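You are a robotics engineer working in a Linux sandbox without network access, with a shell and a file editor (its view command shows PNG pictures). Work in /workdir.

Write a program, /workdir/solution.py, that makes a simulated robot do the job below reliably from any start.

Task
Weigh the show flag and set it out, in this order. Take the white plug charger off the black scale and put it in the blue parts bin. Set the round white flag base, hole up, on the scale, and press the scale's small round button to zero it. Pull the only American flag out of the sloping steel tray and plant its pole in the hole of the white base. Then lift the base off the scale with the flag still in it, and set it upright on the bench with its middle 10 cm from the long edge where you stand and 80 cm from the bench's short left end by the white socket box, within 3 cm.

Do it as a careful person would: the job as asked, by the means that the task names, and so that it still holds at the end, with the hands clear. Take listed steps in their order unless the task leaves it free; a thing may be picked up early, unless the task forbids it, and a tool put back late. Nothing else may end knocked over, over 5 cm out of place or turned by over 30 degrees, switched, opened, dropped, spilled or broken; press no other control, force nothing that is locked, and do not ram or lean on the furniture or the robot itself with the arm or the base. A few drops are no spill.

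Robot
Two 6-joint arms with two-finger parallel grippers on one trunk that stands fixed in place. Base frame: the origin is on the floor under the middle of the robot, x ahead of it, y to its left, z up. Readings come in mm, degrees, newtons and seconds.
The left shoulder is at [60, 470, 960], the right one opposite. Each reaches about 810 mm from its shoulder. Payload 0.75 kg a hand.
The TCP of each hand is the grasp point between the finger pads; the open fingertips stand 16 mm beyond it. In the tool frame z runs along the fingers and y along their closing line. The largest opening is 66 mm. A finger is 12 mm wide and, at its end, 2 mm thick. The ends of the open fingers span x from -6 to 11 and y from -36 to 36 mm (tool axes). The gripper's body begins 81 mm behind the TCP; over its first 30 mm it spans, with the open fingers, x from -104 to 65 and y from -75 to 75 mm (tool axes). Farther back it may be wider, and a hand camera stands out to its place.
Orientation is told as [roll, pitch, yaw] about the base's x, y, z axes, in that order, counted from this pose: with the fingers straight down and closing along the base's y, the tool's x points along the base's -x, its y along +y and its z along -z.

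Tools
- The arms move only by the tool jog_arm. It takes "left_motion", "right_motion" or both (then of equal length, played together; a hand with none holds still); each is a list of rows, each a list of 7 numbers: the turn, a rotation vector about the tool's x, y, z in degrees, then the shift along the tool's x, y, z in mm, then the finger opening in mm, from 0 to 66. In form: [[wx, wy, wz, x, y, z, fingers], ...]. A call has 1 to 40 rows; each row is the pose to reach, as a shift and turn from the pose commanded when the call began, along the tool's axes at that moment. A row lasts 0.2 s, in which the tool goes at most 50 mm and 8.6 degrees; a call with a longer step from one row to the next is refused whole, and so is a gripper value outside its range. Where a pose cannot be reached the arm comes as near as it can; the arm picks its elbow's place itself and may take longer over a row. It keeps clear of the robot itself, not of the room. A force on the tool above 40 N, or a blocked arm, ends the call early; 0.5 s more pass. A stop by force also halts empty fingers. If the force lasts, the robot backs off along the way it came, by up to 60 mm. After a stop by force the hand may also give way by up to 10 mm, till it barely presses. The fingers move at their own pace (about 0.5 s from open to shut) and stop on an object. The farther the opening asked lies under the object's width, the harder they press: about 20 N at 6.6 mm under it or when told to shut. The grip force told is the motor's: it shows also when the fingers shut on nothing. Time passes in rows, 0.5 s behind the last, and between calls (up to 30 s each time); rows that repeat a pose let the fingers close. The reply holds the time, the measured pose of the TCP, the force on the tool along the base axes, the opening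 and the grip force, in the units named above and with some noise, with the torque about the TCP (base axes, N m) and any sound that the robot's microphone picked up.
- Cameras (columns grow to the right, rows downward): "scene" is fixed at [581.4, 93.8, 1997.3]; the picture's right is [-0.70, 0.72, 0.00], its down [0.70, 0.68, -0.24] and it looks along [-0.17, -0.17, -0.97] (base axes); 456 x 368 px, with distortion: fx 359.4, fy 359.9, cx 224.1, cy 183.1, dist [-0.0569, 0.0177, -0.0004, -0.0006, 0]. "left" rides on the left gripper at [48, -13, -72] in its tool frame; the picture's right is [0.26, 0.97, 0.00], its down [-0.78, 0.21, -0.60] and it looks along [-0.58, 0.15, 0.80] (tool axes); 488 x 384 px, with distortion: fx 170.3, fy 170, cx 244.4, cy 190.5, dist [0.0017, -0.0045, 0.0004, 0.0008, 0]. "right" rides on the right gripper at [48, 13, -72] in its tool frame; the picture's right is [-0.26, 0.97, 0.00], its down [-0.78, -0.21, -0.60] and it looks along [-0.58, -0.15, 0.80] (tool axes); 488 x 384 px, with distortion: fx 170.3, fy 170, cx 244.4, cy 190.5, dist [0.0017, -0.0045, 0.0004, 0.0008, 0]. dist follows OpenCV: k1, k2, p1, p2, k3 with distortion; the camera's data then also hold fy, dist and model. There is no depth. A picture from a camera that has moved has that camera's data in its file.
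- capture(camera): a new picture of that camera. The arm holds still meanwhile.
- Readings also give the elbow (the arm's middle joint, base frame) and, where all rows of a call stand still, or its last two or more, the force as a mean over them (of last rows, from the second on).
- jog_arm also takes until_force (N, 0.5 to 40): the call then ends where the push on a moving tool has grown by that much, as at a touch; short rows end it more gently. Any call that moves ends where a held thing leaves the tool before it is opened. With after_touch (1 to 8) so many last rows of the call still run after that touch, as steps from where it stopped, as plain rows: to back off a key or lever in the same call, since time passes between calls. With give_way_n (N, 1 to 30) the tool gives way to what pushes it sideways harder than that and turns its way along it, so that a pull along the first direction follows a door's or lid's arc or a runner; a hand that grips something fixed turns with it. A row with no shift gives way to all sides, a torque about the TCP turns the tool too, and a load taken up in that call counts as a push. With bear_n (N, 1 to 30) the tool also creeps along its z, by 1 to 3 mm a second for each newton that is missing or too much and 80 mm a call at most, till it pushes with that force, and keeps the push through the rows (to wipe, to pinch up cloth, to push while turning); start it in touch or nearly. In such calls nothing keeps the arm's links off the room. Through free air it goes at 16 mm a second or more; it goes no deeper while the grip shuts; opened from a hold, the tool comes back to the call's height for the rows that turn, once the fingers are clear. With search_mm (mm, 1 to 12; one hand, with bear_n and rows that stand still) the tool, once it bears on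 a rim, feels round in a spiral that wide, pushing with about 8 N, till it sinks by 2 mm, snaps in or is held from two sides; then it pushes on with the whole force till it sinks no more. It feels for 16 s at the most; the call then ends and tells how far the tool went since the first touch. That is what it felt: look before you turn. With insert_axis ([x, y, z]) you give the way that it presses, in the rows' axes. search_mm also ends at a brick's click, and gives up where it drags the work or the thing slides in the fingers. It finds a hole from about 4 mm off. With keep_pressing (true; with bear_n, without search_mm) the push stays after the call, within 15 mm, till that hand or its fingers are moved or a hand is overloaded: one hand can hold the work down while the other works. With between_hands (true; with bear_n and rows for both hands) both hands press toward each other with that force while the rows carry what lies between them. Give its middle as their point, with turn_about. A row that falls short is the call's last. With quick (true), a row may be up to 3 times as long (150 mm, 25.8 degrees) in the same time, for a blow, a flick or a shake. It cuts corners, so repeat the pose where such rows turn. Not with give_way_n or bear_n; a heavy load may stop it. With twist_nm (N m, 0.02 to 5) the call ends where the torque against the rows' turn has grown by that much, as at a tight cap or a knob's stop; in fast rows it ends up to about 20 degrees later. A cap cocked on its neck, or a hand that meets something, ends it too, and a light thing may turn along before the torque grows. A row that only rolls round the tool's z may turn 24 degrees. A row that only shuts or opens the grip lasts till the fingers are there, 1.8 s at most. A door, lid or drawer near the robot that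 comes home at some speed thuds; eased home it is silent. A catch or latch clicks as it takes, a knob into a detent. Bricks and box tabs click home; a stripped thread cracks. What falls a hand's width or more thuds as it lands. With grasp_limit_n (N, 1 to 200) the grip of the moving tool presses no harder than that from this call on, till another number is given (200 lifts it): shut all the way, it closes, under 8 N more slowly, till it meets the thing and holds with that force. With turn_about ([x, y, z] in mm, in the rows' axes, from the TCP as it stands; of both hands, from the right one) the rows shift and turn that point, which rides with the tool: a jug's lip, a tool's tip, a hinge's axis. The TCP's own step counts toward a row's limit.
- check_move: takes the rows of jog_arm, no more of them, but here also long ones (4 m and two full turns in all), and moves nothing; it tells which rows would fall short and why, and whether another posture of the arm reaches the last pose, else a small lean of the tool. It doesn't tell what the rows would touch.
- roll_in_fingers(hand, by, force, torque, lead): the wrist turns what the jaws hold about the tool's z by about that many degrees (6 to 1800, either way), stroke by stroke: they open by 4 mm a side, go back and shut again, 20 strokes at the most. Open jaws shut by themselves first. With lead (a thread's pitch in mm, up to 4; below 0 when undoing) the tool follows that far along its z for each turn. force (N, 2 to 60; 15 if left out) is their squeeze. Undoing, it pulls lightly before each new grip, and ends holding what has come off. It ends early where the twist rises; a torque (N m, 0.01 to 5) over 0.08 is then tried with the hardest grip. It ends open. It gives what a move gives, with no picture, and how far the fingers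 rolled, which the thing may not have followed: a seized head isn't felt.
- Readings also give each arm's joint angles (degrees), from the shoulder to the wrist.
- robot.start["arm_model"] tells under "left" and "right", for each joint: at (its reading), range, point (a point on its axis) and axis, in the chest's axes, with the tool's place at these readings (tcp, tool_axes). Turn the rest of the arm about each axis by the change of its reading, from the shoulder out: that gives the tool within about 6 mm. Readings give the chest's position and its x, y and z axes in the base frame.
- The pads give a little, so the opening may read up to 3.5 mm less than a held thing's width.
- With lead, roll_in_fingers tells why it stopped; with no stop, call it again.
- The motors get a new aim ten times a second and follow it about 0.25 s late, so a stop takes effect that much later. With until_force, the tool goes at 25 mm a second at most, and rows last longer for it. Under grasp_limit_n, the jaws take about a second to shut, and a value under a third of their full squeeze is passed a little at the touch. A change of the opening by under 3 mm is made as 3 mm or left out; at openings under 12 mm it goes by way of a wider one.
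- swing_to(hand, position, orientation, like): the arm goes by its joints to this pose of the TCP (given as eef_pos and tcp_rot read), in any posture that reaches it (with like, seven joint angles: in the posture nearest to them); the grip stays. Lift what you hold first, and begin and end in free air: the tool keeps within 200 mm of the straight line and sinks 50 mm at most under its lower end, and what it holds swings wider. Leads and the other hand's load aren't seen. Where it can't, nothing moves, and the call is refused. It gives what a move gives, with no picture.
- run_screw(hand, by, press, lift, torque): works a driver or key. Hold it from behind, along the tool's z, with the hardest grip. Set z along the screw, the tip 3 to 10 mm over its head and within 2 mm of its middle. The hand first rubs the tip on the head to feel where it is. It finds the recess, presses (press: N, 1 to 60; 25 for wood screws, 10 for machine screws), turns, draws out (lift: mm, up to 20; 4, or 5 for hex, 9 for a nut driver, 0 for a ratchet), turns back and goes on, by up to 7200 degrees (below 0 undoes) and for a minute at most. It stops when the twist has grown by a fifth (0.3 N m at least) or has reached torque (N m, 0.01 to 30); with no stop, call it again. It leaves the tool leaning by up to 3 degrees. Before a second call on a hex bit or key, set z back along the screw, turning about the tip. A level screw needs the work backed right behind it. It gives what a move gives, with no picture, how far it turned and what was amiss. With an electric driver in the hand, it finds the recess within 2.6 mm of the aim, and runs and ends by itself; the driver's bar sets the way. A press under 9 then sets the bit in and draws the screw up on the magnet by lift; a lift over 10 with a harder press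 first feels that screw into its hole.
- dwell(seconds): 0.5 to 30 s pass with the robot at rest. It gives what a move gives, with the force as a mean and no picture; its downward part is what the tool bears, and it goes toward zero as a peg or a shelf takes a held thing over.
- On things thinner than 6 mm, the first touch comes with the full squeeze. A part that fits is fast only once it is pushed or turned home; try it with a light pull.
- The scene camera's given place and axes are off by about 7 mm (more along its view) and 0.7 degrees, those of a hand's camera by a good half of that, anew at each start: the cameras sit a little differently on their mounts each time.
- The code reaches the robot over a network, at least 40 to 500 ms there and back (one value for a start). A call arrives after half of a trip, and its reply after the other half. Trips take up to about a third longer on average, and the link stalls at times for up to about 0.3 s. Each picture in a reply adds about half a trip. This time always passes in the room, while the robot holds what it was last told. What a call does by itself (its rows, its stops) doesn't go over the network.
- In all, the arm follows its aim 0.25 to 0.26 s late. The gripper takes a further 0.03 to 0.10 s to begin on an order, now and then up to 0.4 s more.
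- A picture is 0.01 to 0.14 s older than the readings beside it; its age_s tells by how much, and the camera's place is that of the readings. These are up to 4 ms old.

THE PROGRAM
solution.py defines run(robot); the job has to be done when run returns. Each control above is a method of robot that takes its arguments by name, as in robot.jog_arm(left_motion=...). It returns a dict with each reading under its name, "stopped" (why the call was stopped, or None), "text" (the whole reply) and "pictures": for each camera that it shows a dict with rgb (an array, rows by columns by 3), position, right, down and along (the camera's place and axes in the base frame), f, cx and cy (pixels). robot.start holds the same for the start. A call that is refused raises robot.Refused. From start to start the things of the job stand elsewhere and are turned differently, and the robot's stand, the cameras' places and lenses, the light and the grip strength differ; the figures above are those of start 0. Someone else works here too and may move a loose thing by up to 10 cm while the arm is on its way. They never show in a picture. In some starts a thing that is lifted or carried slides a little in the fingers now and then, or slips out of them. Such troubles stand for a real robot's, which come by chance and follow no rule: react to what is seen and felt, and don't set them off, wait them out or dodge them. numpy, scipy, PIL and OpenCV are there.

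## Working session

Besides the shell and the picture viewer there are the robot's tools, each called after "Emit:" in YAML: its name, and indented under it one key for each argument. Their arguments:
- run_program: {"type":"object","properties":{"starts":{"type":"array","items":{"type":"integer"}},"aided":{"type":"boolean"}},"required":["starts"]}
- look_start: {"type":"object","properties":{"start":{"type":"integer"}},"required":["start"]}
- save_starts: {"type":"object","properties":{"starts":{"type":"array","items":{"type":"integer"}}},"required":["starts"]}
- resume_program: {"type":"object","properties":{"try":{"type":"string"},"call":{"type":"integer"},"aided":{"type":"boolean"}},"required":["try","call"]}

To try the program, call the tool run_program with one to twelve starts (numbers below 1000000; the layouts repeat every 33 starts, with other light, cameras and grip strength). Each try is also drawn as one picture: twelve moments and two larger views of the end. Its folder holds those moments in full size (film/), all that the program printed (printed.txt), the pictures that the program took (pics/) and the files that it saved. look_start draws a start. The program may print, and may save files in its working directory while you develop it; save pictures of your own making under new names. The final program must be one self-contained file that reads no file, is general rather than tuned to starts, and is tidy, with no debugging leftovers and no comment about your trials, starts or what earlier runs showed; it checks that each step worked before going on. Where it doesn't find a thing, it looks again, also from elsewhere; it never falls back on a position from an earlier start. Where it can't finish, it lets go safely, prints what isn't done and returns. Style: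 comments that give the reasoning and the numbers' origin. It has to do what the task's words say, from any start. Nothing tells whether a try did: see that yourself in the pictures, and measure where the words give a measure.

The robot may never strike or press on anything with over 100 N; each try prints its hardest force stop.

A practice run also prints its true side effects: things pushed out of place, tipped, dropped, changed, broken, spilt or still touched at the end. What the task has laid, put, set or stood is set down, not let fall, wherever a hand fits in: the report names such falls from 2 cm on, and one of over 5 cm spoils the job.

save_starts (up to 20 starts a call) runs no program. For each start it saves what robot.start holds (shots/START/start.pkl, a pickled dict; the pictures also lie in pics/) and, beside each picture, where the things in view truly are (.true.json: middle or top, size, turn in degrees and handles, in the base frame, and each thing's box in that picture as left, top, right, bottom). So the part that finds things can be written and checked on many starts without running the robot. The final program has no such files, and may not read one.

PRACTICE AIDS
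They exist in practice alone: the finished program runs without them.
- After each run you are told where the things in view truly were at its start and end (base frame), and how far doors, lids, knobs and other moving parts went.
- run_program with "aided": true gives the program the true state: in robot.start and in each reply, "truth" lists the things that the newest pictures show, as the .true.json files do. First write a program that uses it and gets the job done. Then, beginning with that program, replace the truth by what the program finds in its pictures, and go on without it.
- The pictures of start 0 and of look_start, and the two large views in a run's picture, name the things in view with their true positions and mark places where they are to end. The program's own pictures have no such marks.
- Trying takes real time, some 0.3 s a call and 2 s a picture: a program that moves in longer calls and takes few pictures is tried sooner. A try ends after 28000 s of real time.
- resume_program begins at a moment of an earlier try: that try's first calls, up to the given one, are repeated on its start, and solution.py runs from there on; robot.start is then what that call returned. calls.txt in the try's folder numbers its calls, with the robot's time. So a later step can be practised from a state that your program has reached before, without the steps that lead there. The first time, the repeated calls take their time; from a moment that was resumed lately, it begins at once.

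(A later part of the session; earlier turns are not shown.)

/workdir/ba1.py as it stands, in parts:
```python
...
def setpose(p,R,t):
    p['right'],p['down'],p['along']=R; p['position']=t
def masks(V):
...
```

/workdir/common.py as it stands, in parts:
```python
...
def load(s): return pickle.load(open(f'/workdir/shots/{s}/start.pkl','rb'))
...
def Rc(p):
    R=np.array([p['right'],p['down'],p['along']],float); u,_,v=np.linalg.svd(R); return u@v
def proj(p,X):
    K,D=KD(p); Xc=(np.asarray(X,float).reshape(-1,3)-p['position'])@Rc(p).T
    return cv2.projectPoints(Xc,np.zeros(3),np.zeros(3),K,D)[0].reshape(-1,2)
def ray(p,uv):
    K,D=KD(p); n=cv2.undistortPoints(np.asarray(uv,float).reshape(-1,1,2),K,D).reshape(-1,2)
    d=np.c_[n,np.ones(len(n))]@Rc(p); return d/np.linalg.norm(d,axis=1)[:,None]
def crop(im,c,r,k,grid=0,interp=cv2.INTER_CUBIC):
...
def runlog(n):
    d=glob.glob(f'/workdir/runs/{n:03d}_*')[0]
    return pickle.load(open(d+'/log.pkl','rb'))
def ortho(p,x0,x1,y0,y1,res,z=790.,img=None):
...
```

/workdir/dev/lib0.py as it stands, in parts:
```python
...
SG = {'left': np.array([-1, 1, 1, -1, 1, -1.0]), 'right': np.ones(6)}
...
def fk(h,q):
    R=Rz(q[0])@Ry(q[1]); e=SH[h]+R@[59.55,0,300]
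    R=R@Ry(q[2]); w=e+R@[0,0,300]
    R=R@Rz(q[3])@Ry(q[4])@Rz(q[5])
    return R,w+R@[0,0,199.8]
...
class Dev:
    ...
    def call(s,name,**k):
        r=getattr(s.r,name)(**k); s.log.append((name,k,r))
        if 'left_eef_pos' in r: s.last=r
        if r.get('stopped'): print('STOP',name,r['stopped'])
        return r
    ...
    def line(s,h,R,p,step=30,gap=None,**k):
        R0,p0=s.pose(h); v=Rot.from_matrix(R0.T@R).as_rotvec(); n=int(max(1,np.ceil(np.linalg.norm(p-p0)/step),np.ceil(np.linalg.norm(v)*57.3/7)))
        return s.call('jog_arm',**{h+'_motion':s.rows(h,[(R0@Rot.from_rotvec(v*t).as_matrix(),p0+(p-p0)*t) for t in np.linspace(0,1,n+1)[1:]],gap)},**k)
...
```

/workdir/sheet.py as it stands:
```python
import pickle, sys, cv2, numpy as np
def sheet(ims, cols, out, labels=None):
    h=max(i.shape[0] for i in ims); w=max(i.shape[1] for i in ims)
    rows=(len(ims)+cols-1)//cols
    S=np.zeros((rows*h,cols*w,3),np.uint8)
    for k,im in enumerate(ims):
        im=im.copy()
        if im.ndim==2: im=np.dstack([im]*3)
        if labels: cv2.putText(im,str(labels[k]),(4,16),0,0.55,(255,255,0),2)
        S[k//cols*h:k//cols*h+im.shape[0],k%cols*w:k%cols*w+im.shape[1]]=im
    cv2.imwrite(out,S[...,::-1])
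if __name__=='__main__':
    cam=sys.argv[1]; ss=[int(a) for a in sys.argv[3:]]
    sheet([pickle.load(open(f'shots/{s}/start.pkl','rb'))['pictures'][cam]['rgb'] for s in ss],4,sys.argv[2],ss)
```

Emit:
run_program:
  starts: [1]

```text
start 1: the program ran to its end; ended at 161 s after 193 calls; force stops 0; side effects: none; picture: runs/007_start1/film.png
truly, at the start (base frame, mm): plug charger middle [480.0, 86.0, 820.0], turned 90.0 degrees; parts bin middle [430.0, 216.0, 822.0], turned -90.0 degrees; flag desk stand middle [555.0, -126.0, 806.0], turned -102.0 degrees; kitchen scale pan top [508.0, 66.0, 808.0], turned -90.0 degrees; kitchen scale tare button middle [404.0, 11.0, 809.0], slid to -0.0 (shut 0.0, open 2.0); small american flag middle [539.0, -480.0, 1082.0], turned -57.0 degrees; white stand's hole top [555.0, -126.0, 797.0], turned -102.0 degrees; demo bench top [710.0, -40.0, 790.0], turned 90.0 degrees; degreaser spray trigger middle [397.0, 584.0, 1015.0], turned to -0.0 degrees (shut 0.0, open 20.0); degreaser spray middle [410.0, 550.0, 925.0], turned -70.0 degrees; sponge bowl middle [410.0, 375.0, 815.0], turned 90.0 degrees; flag cloth middle [500.0, -528.0, 1110.0], its own corners [[541.0, -486.0, 1093.0], [463.0, -561.0, 1035.0], [428.0, -497.0, 1094.0], [540.0, -510.0, 1191.0]], 41% lying open; display turntable plug middle [605.0, 579.0, 880.0], turned 0.0 degrees; bolt middle [430.0, 231.0, 803.0], turned 0.0 degrees
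truly, at the end (base frame, mm): plug charger middle [480.0, 86.0, 820.0], turned 90.0 degrees; parts bin middle [430.0, 216.0, 822.0], turned -90.0 degrees; flag desk stand middle [555.0, -126.0, 806.0], turned -102.0 degrees; kitchen scale pan top [508.0, 66.0, 808.0], turned -90.0 degrees; kitchen scale tare button middle [404.0, 11.0, 809.0], slid to -0.0 (shut 0.0, open 2.0); small american flag middle [539.0, -480.0, 1082.0], turned -57.0 degrees; white stand's hole top [555.0, -126.0, 797.0], turned -102.0 degrees; demo bench top [710.0, -40.0, 790.0], turned 90.0 degrees; kitchen scale middle [490.0, 66.0, 799.0], turned -90.0 degrees; nut middle [410.0, 194.0, 798.0], turned 0.0 degrees; washer middle [455.0, 194.0, 795.0], turned 0.0 degrees; bolt middle [430.0, 231.0, 803.0], turned 0.0 degrees; flag cloth middle [500.0, -528.0, 1110.0], its own corners [[541.0, -486.0, 1093.0], [463.0, -561.0, 1035.0], [428.0, -497.0, 1094.0], [540.0, -510.0, 1191.0]], 41% lying open; sponge bowl middle [410.0, 375.0, 815.0], turned 90.0 degrees; turntable plate middle [699.0, 349.0, 832.0], turned to 0.3 degrees (shut 0.0, open 360.0); hex key middle [780.0, 80.0, 792.0], turned 170.0 degrees
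truly, parts that move: kitchen scale tare button slides from 0 (shut) to 2 (open) mm: -0 at the start, -0 to -0 on the way, -0 at the end; degreaser spray trigger turns from 0 (shut) to 20 (open) degrees: -0 at the start, -0 to -0 on the way, -0 at the end; turntable plate turns from 0 (shut) to 360 (open) degrees: 0.3 at the start, 0.3 to 0.3 on the way, 0.3 at the end
t: 4.6
left_eef_pos: [508.9, 68.1, 946.6]
left_tcp_rot: [0.5, -59.5, -9.8]
left_ft_force: [2.5, -3.2, 5.9]
left_wrist_torque: [0.19, 0.0, 0.38]
left_finger_gap: 66.0
left_gripper_force: 0.0
left_joint angles: [53.3, 30.2, 0.0, 87.9, -75.4, 38.3, 97.5]
left_elbow: [180.9, 308.0, 1188.9]
right_eef_pos: [273.3, -226.2, 1201.8]
right_tcp_rot: [-0.3, 0.2, 0.1]
right_ft_force: [-0.3, -0.6, -0.2]
right_wrist_torque: [-0.02, 0.11, 0.05]
right_finger_gap: 66.0
right_gripper_force: 0.0
right_joint angles: [48.9, 0.3, 0.0, 61.5, 0.0, 118.6, 48.7]
right_elbow: [100.0, -424.0, 1259.9]
chest position: [-0.1, 0.1, 959.8]
chest axes: [[1.0, 0.0, 0.0], [0.0, 1.0, 0.0], [0.0, 0.0, 1.0]]
[-53.41238382  29.81205708  88.17736915  76.19225164  37.79820441
 -98.03841279]
t: 83.1
left_eef_pos: [596.1, 19.9, 938.8]
left_tcp_rot: [-0.3, -58.7, -55.3]
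left_ft_force: [-7.0, 4.4, 3.8]
left_wrist_torque: [0.14, 0.24, -0.33]
left_finger_gap: 66.0
left_gripper_force: 0.1
left_joint angles: [35.1, 44.2, 0.0, 63.5, 49.9, 23.0, -58.5]
left_elbow: [266.1, 325.0, 1133.9]
right_eef_pos: [273.3, -226.0, 1201.9]
right_tcp_rot: [-0.3, 0.1, 0.1]
right_ft_force: [-0.2, -0.2, -0.4]
right_wrist_torque: [-0.01, 0.04, 0.02]
right_finger_gap: 66.0
right_gripper_force: 0.0
right_joint angles: [48.9, 0.3, 0.0, 61.5, -0.1, 118.6, 48.7]
right_elbow: [100.0, -424.0, 1259.9]
chest position: [-0.1, 0.1, 959.8]
chest axes: [[1.0, 0.0, 0.0], [0.0, 1.0, 0.0], [0.0, 0.0, 1.0]]
[-34.96876189  43.71895746  62.89275205 -50.27146966  22.68777623
  58.32003721]
```

```bash
cd /workdir; python3 -c "import matplotlib" ; cat >> common.py <<'E'
def plot(series,out,w=620,h=300,cols=3,titles=None):
    ims=[]
    for k,ss in enumerate(series):
        im=np.full((h,w,3),255,np.uint8); A=np.concatenate([np.asarray(s,float) for s in ss]); lo,hi=A.min(),A.max(); hi+=1e-6
        for s,c in zip(ss,[(255,0,0),(0,0,255),(0,160,0),(0,0,0)]):
            s=np.asarray(s,float); P=np.c_[np.linspace(45,w-5,len(s)),h-10-(s-lo)/(hi-lo)*(h-30)].astype(np.int32)
            cv2.polylines(im,[P],False,c,1,cv2.LINE_AA)
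            for q in P: cv2.circle(im,tuple(map(int,q)),1,c,-1)
        for v in np.linspace(lo,hi,6): cv2.putText(im,'%.2f'%v,(0,int(h-8-(v-lo)/(hi-lo)*(h-30))),0,0.38,(0,0,0),1)
        if titles: cv2.putText(im,str(titles[k]),(w//2,14),0,0.5,(0,0,0),1)
        ims.append(im)
    sheet(ims,cols,out)
E
python3 - <<'E'
from common import *
R=pickle.load(open('runs/007_start1/rec.pkl','rb'))
qc=np.array([r[0] for r in R]);q=np.array([r[1] for r in R]);q2=np.array([r[2] for r in R])
n=len(R)//2
S=[];T=[]
for sl in (slice(0,n),slice(n,None)):
    for j in range(6): S.append([qc[sl,j],q[sl,j],q2[sl,j]]);T.append(f'J{j+1}')
plot(S,'v/a.png',titles=T)
E
```

```text
Traceback (most recent call last):
  File "<string>", line 1, in <module>
    import matplotlib
ModuleNotFoundError: No module named 'matplotlib'
```

View /workdir/v/a.png

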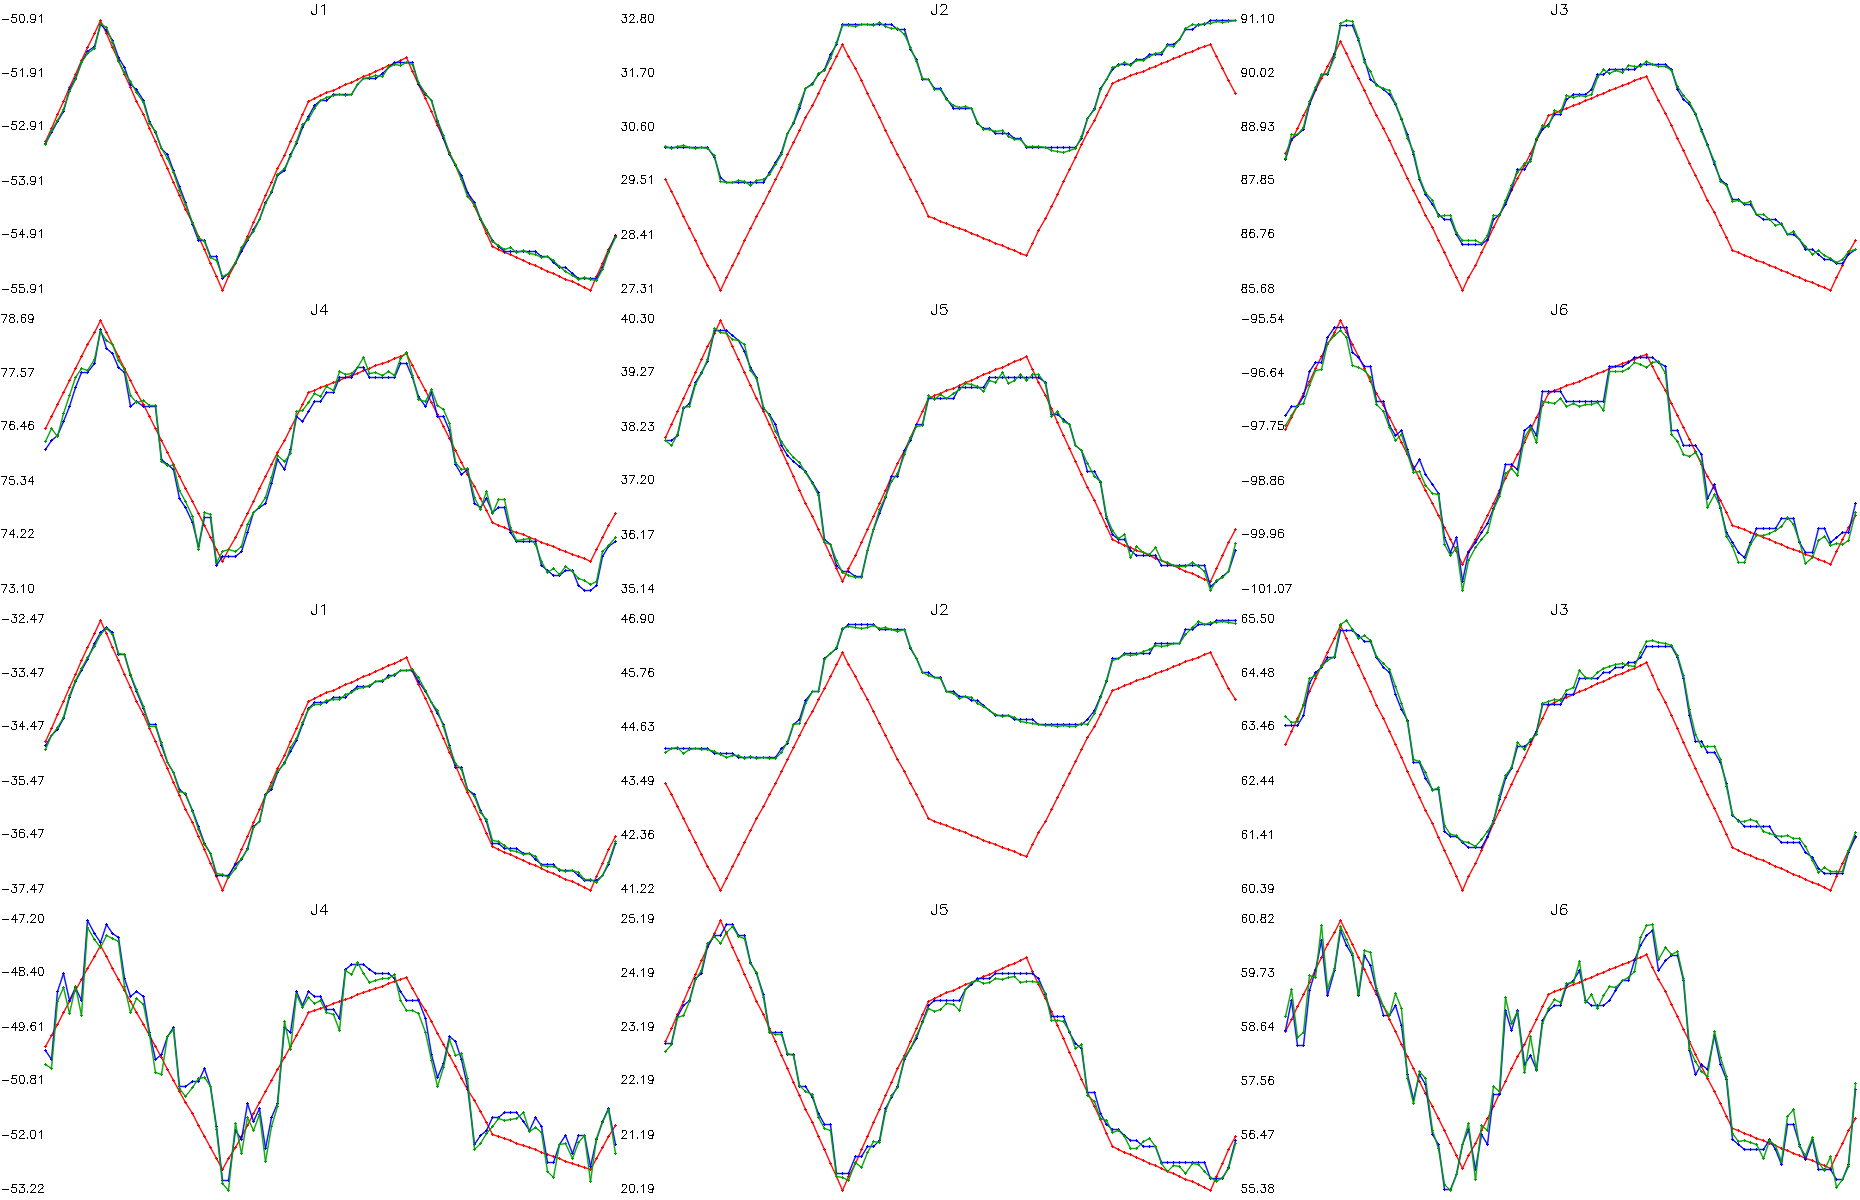

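```bash
cd /workdir
cat > cal1.py <<'E'
from ba1 import *
x,*_=pickle.load(open('p5b.pkl','rb'))
def calviews(n):
    L=runlog(n); V={}; last=L[0][2]
    for i,(nm,k,r) in enumerate(L):
        if 'left_eef_pos' in r: last=r
        if nm=='capture' and k['camera']!='scene':
            h=k['camera']; p=dict(r['pictures'][h]); p['h']=h; q=np.delete(last[h+'_joint angles'],2)*SG[h]; p['rd']=last
            y=x[:12] if h=='left' else x[12:24]
            R0,p0=fk(h,q); R1,p1=fk(h,q+y[:6]); D=R1@R0.T
            setpose(p,Rc(p)@(R1@Rot.from_rotvec(y[6:9],degrees=True).as_matrix()@R0.T).T,p1+D@(p['position']-p0)+R1@y[9:12])
            p['tool']=(R1,p1); p['qt']={a:np.delete(last[a+'_joint angles'],2)*SG[a]+(x[:6] if a=='left' else x[12:18]) for a in SG}
            V[i]=p
    return V
def mark(im,c,r,k,uv,col=(255,0,0),line=False):
    P=((np.asarray(uv)-[int(c[0])-r,int(c[1])-r])*k+(k-1)/2)
    if line: cv2.polylines(im,[np.round(P*16).astype(np.int32)],False,col,1,cv2.LINE_AA,4)
    else:
        for a in P: cv2.circle(im,(int(a[0]*16),int(a[1]*16)),32,col,-1,cv2.LINE_AA,4)
gam=lambda im,g=.6:(255*(im/255.)**g).astype(np.uint8)
def tri(obs):
    A=np.zeros((3,3));b=np.zeros(3)
    for p,uv in obs:
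        r=ray(p,uv)[0]; M=np.eye(3)-np.outer(r,r); A+=M;b+=M@p['position']
    return np.linalg.solve(A,b)
E
python3 - <<'E'
from cal1 import *
V=calviews(5)
ims=[]
for i in (68,72,76,147,151,155):
    p=V[i]; g=p['rd'][p['h']+'_finger_gap']; R,t=p['tool']
    c=(244,160); im=crop(gam(p['rgb']),c,80,4,20)
    for s in(-1,1):
        mark(im,c,80,4,proj(p,t+np.array([[-6,s*g/2,16],[6,s*g/2,16]])@R.T))
        mark(im,c,80,4,proj(p,t+np.array([[0,s*g/2,0]])@R.T),(0,255,0))
    ims.append(im); print(g)
sheet(ims,3,'v/a.png')
E
```

```text
66.0
29.9
0.0
66.0
29.9
0.0
```

View /workdir/v/a.png

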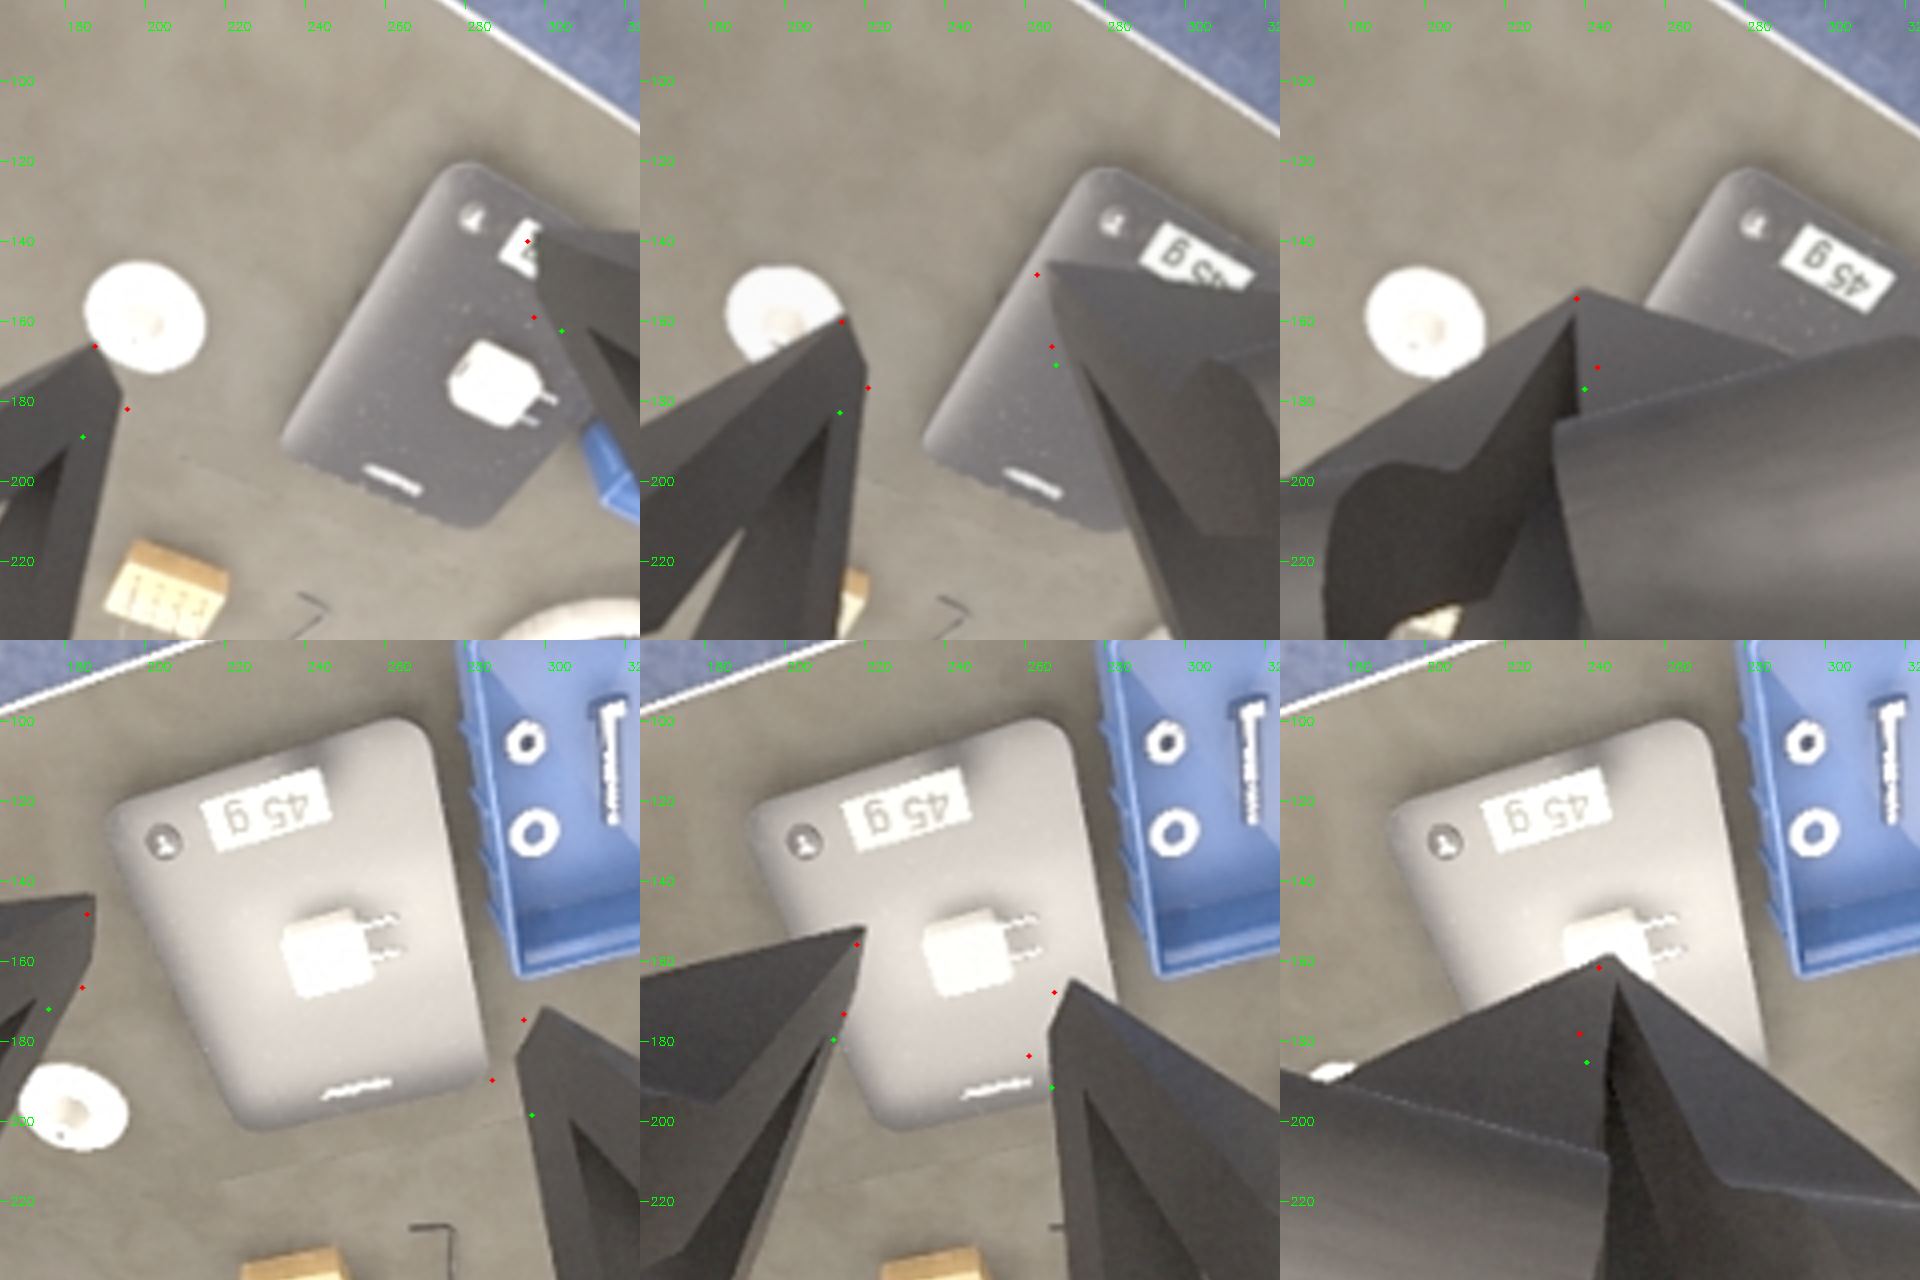

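```bash
cd /workdir; python3 - <<'E'
from cal1 import *
V=calviews(5)
W=[p for p in V.values() if p['rd'][p['h']+'_finger_gap']>60]; masks(W)
def comp(B,res,z,pc=30,W=W):
    S=[]
    for p in W:
        o=ortho(p,*B,res,z).astype(np.float32); m=ortho(p,*B,res,z,img=p['mask']*255)>250
        c=np.array([(B[0]+B[1])/2,(B[2]+B[3])/2,z]); d=np.linalg.norm(p['position']-c)
        if d*d/(p['position'][2]-z)>420: continue
        o[~m]=np.nan; S.append(o)
    print(len(S))
    im=gam(np.nan_to_num(np.nanpercentile(np.array(S),pc,axis=0)))
    for xx in range(int(B[0]//20+1)*20,B[1],20):
        r=int((xx-B[0])/res); cv2.line(im,(0,r),(8,r),(0,255,0)); cv2.putText(im,str(xx),(10,r+4),0,.4,(0,255,0))
    for yy in range(int(B[2]//20+1)*20,B[3],20):
        r=int((yy-B[2])/res); cv2.line(im,(r,0),(r,8),(0,255,0)); cv2.putText(im,str(yy),(r-10,22),0,.4,(0,255,0))
    return im
sheet([comp((360,620,-40,180),.4,808),comp((360,620,-40,180),.4,832,50),comp((330,590,110,330),.4,855,50),comp((330,590,110,330),.4,796,50),comp((500,610,-180,-70),.2,795,50),comp((500,610,-180,-70),.2,822,50)],3,'v/a.png')
E
```

```text
30
33
31
29
24
28
```

View /workdir/v/a.png

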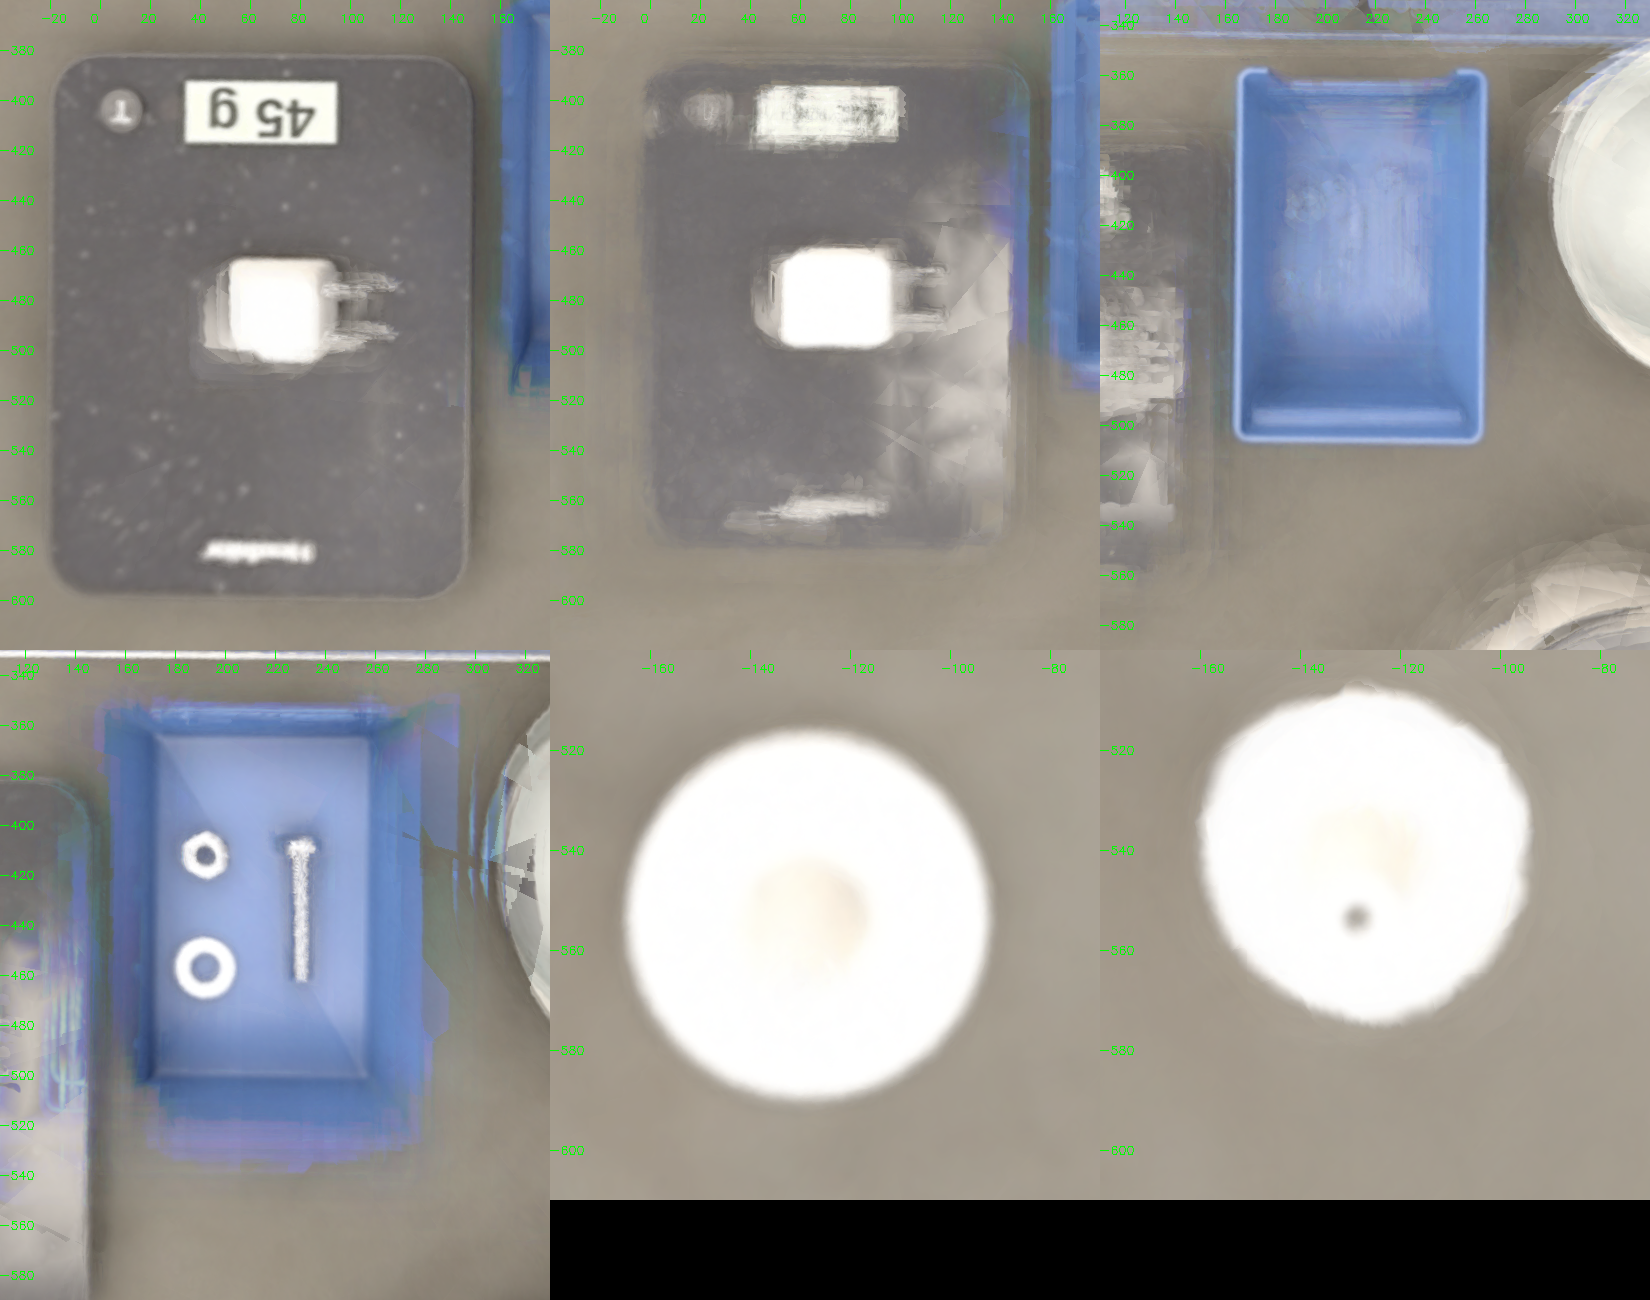

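```bash
cd /workdir
python3 - <<'E'
from cal1 import *
V=calviews(6)
ims=[]
# rectify on the tray's plane
def plane(p,z0,res=.6):
    n=np.array([0,-np.sin(np.radians(13)),np.cos(np.radians(13))]); ey=np.array([0,n[2],-n[1]])
    o=np.array([539,-480,1082.])+n*z0
    a=np.arange(-240,140,res)[:,None,None]; b=np.arange(-420,200,res)[None,:,None]
    P=o+a*[1,0,0]+b*ey
    uv=proj(p,P.reshape(-1,3)).reshape(P.shape[:2]+(2,)).astype(np.float32)
    uv[((P-p['position'])@p['along'])<0.4*np.linalg.norm(P-p['position'],axis=2)]=-9
    im=cv2.remap(p['rgb'],uv[...,0],uv[...,1],cv2.INTER_CUBIC)
    for xx in range(-240,140,20):
        r=int((xx+240)/res); cv2.line(im,(0,r),(8,r),(0,255,0)); cv2.putText(im,str(xx),(10,r+4),0,.4,(0,255,0))
    for yy in range(-400,200,40):
        r=int((yy+420)/res); cv2.line(im,(r,0),(r,8),(0,255,0)); cv2.putText(im,str(yy),(r-10,22),0,.4,(0,255,0))
    return im
best=[]
for z0 in np.arange(-125,-90,2.):
    A=[plane(V[i],z0).astype(np.float32).mean(2) for i in (26,30,32)]
    A=[(a-cv2.GaussianBlur(a,(0,0),6))[200:330,600:760] for a in A]
    best.append((np.corrcoef(A[0].ravel(),A[1].ravel())[0,1]+np.corrcoef(A[2].ravel(),A[1].ravel())[0,1],z0))
print(sorted(best)[-3:]); z0=max(best)[1]
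sheet([plane(V[i],z0) for i in (26,28,30,32)],2,'v/a.png')
E
```

```text
[(np.float64(1.2445397180564743), np.float64(-109.0)), (np.float64(1.5194198520314404), np.float64(-113.0)), (np.float64(1.6682101648904901), np.float64(-111.0))]
```

View /workdir/v/a.png

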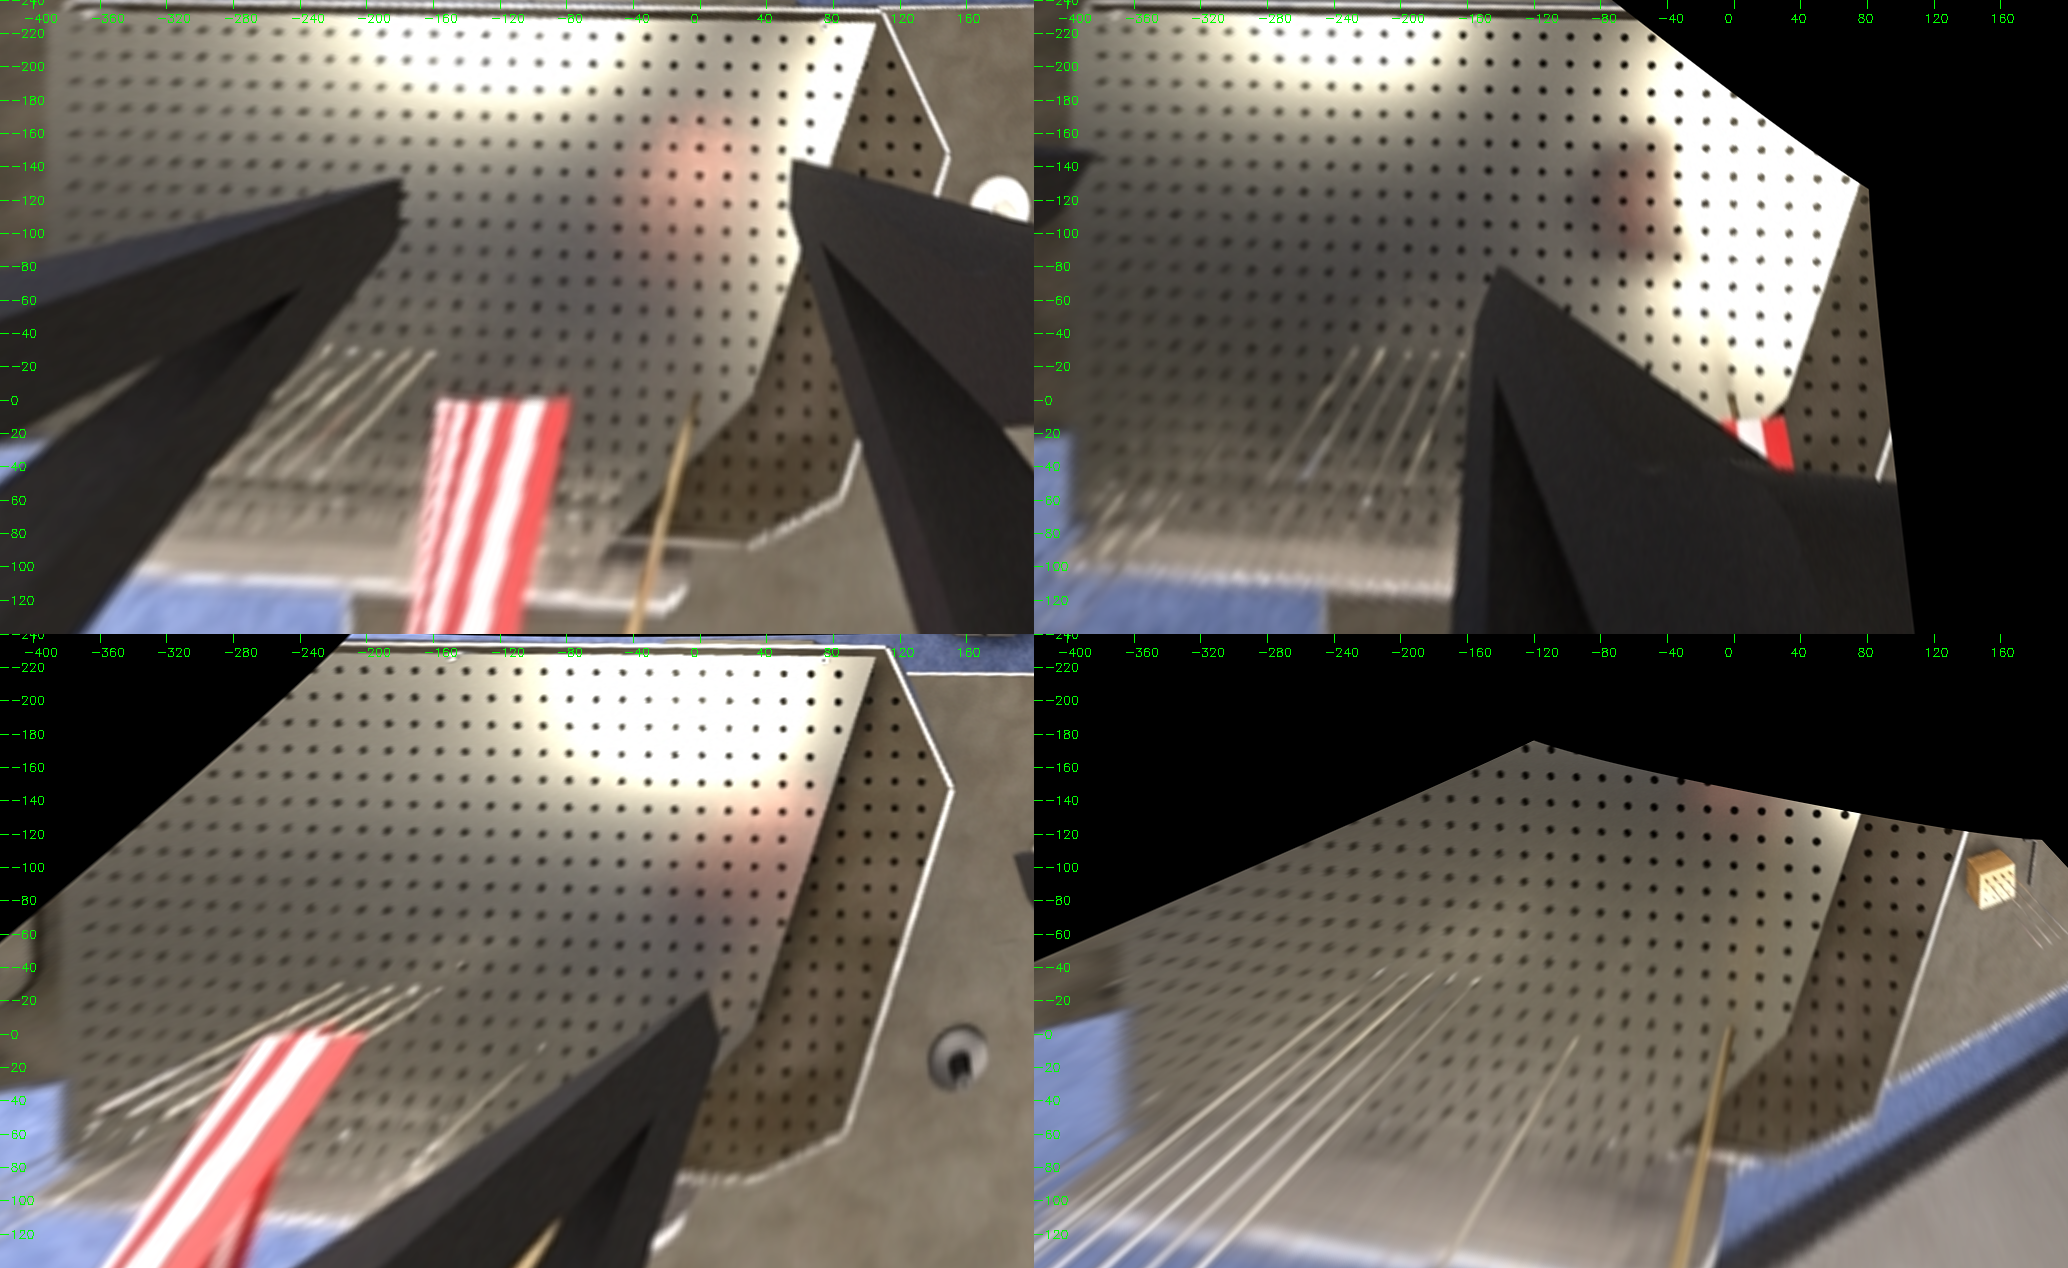

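```bash
cd /workdir
python3 - <<'E'
from cal1 import *
V=calviews(6)
def rect(p,o,ea,eb,A,B,res):
    a=np.arange(*A,res)[:,None,None]; b=np.arange(*B,res)[None,:,None]
    P=o+a*ea+b*eb
    uv=proj(p,P.reshape(-1,3)).reshape(P.shape[:2]+(2,)).astype(np.float32)
    im=cv2.remap(gam(p['rgb'],.45),uv[...,0],uv[...,1],cv2.INTER_CUBIC)
    for xx in range(A[0],A[1],20):
        r=int((xx-A[0])/res); cv2.line(im,(0,r),(im.shape[1] if xx==0 else 8,r),(0,255,0)); cv2.putText(im,str(xx),(10,r+4),0,.4,(0,255,0))
    for yy in range(B[0],B[1],40):
        r=int((yy-B[0])/res); cv2.line(im,(r,0),(r,im.shape[0] if yy==0 else 8),(0,255,0)); cv2.putText(im,str(yy),(r-10,22),0,.4,(0,255,0))
    return im
ims=[]
for i in (12,14,21):
    p=V[i]; R,t=fk('right',p['qt']['right']); print((p['position']-t)@R,p['qt']['right'])
    ims.append(rect(p,t,R[:,0],R[:,2],(-140,100),(-520,40),.6))
L=runlog(4); p=L[25][2]['pictures']['left']; rd=L[24][2]; R,t=fk('right',np.delete(rd['right_joint angles'],2)); print((p['position']-t)@R)
ims.append(rect(p,t,R[:,0],R[:,2],(-140,100),(-520,40),.6))
for i in (10,19):
    p=L=runlog(6)[i][2]['pictures']['scene']; qq=V[i-1]['qt']['right']; R,t=fk('right',qq); e=np.array([np.cos(np.radians(qq[0])),np.sin(np.radians(qq[0])),0])
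    ims.append(rect(p,np.array([60,-470,1080.]),np.cross([0,0,1],e),e,(-120,120),(0,560),.6))
sheet(ims,2,'v/a.png')
E
```

```text
[-83.37639095 268.71752435 -43.45776547] [ 47.79479575  -1.21227787 121.10619418 -76.41709606   8.7479687
  82.86639546]
[ -94.68314235  261.92283954 -111.65652207] [ 47.79479575  -1.21227787 121.20619418 -76.51709606   8.7479687
  82.86639546]
[-107.65987186  296.68016844 -180.62436594] [ 44.29479575  26.38772213 103.10619418  -2.41709606  -8.8520313
   4.86639546]
[ 15.56003189 405.06162967  37.88075522]
```

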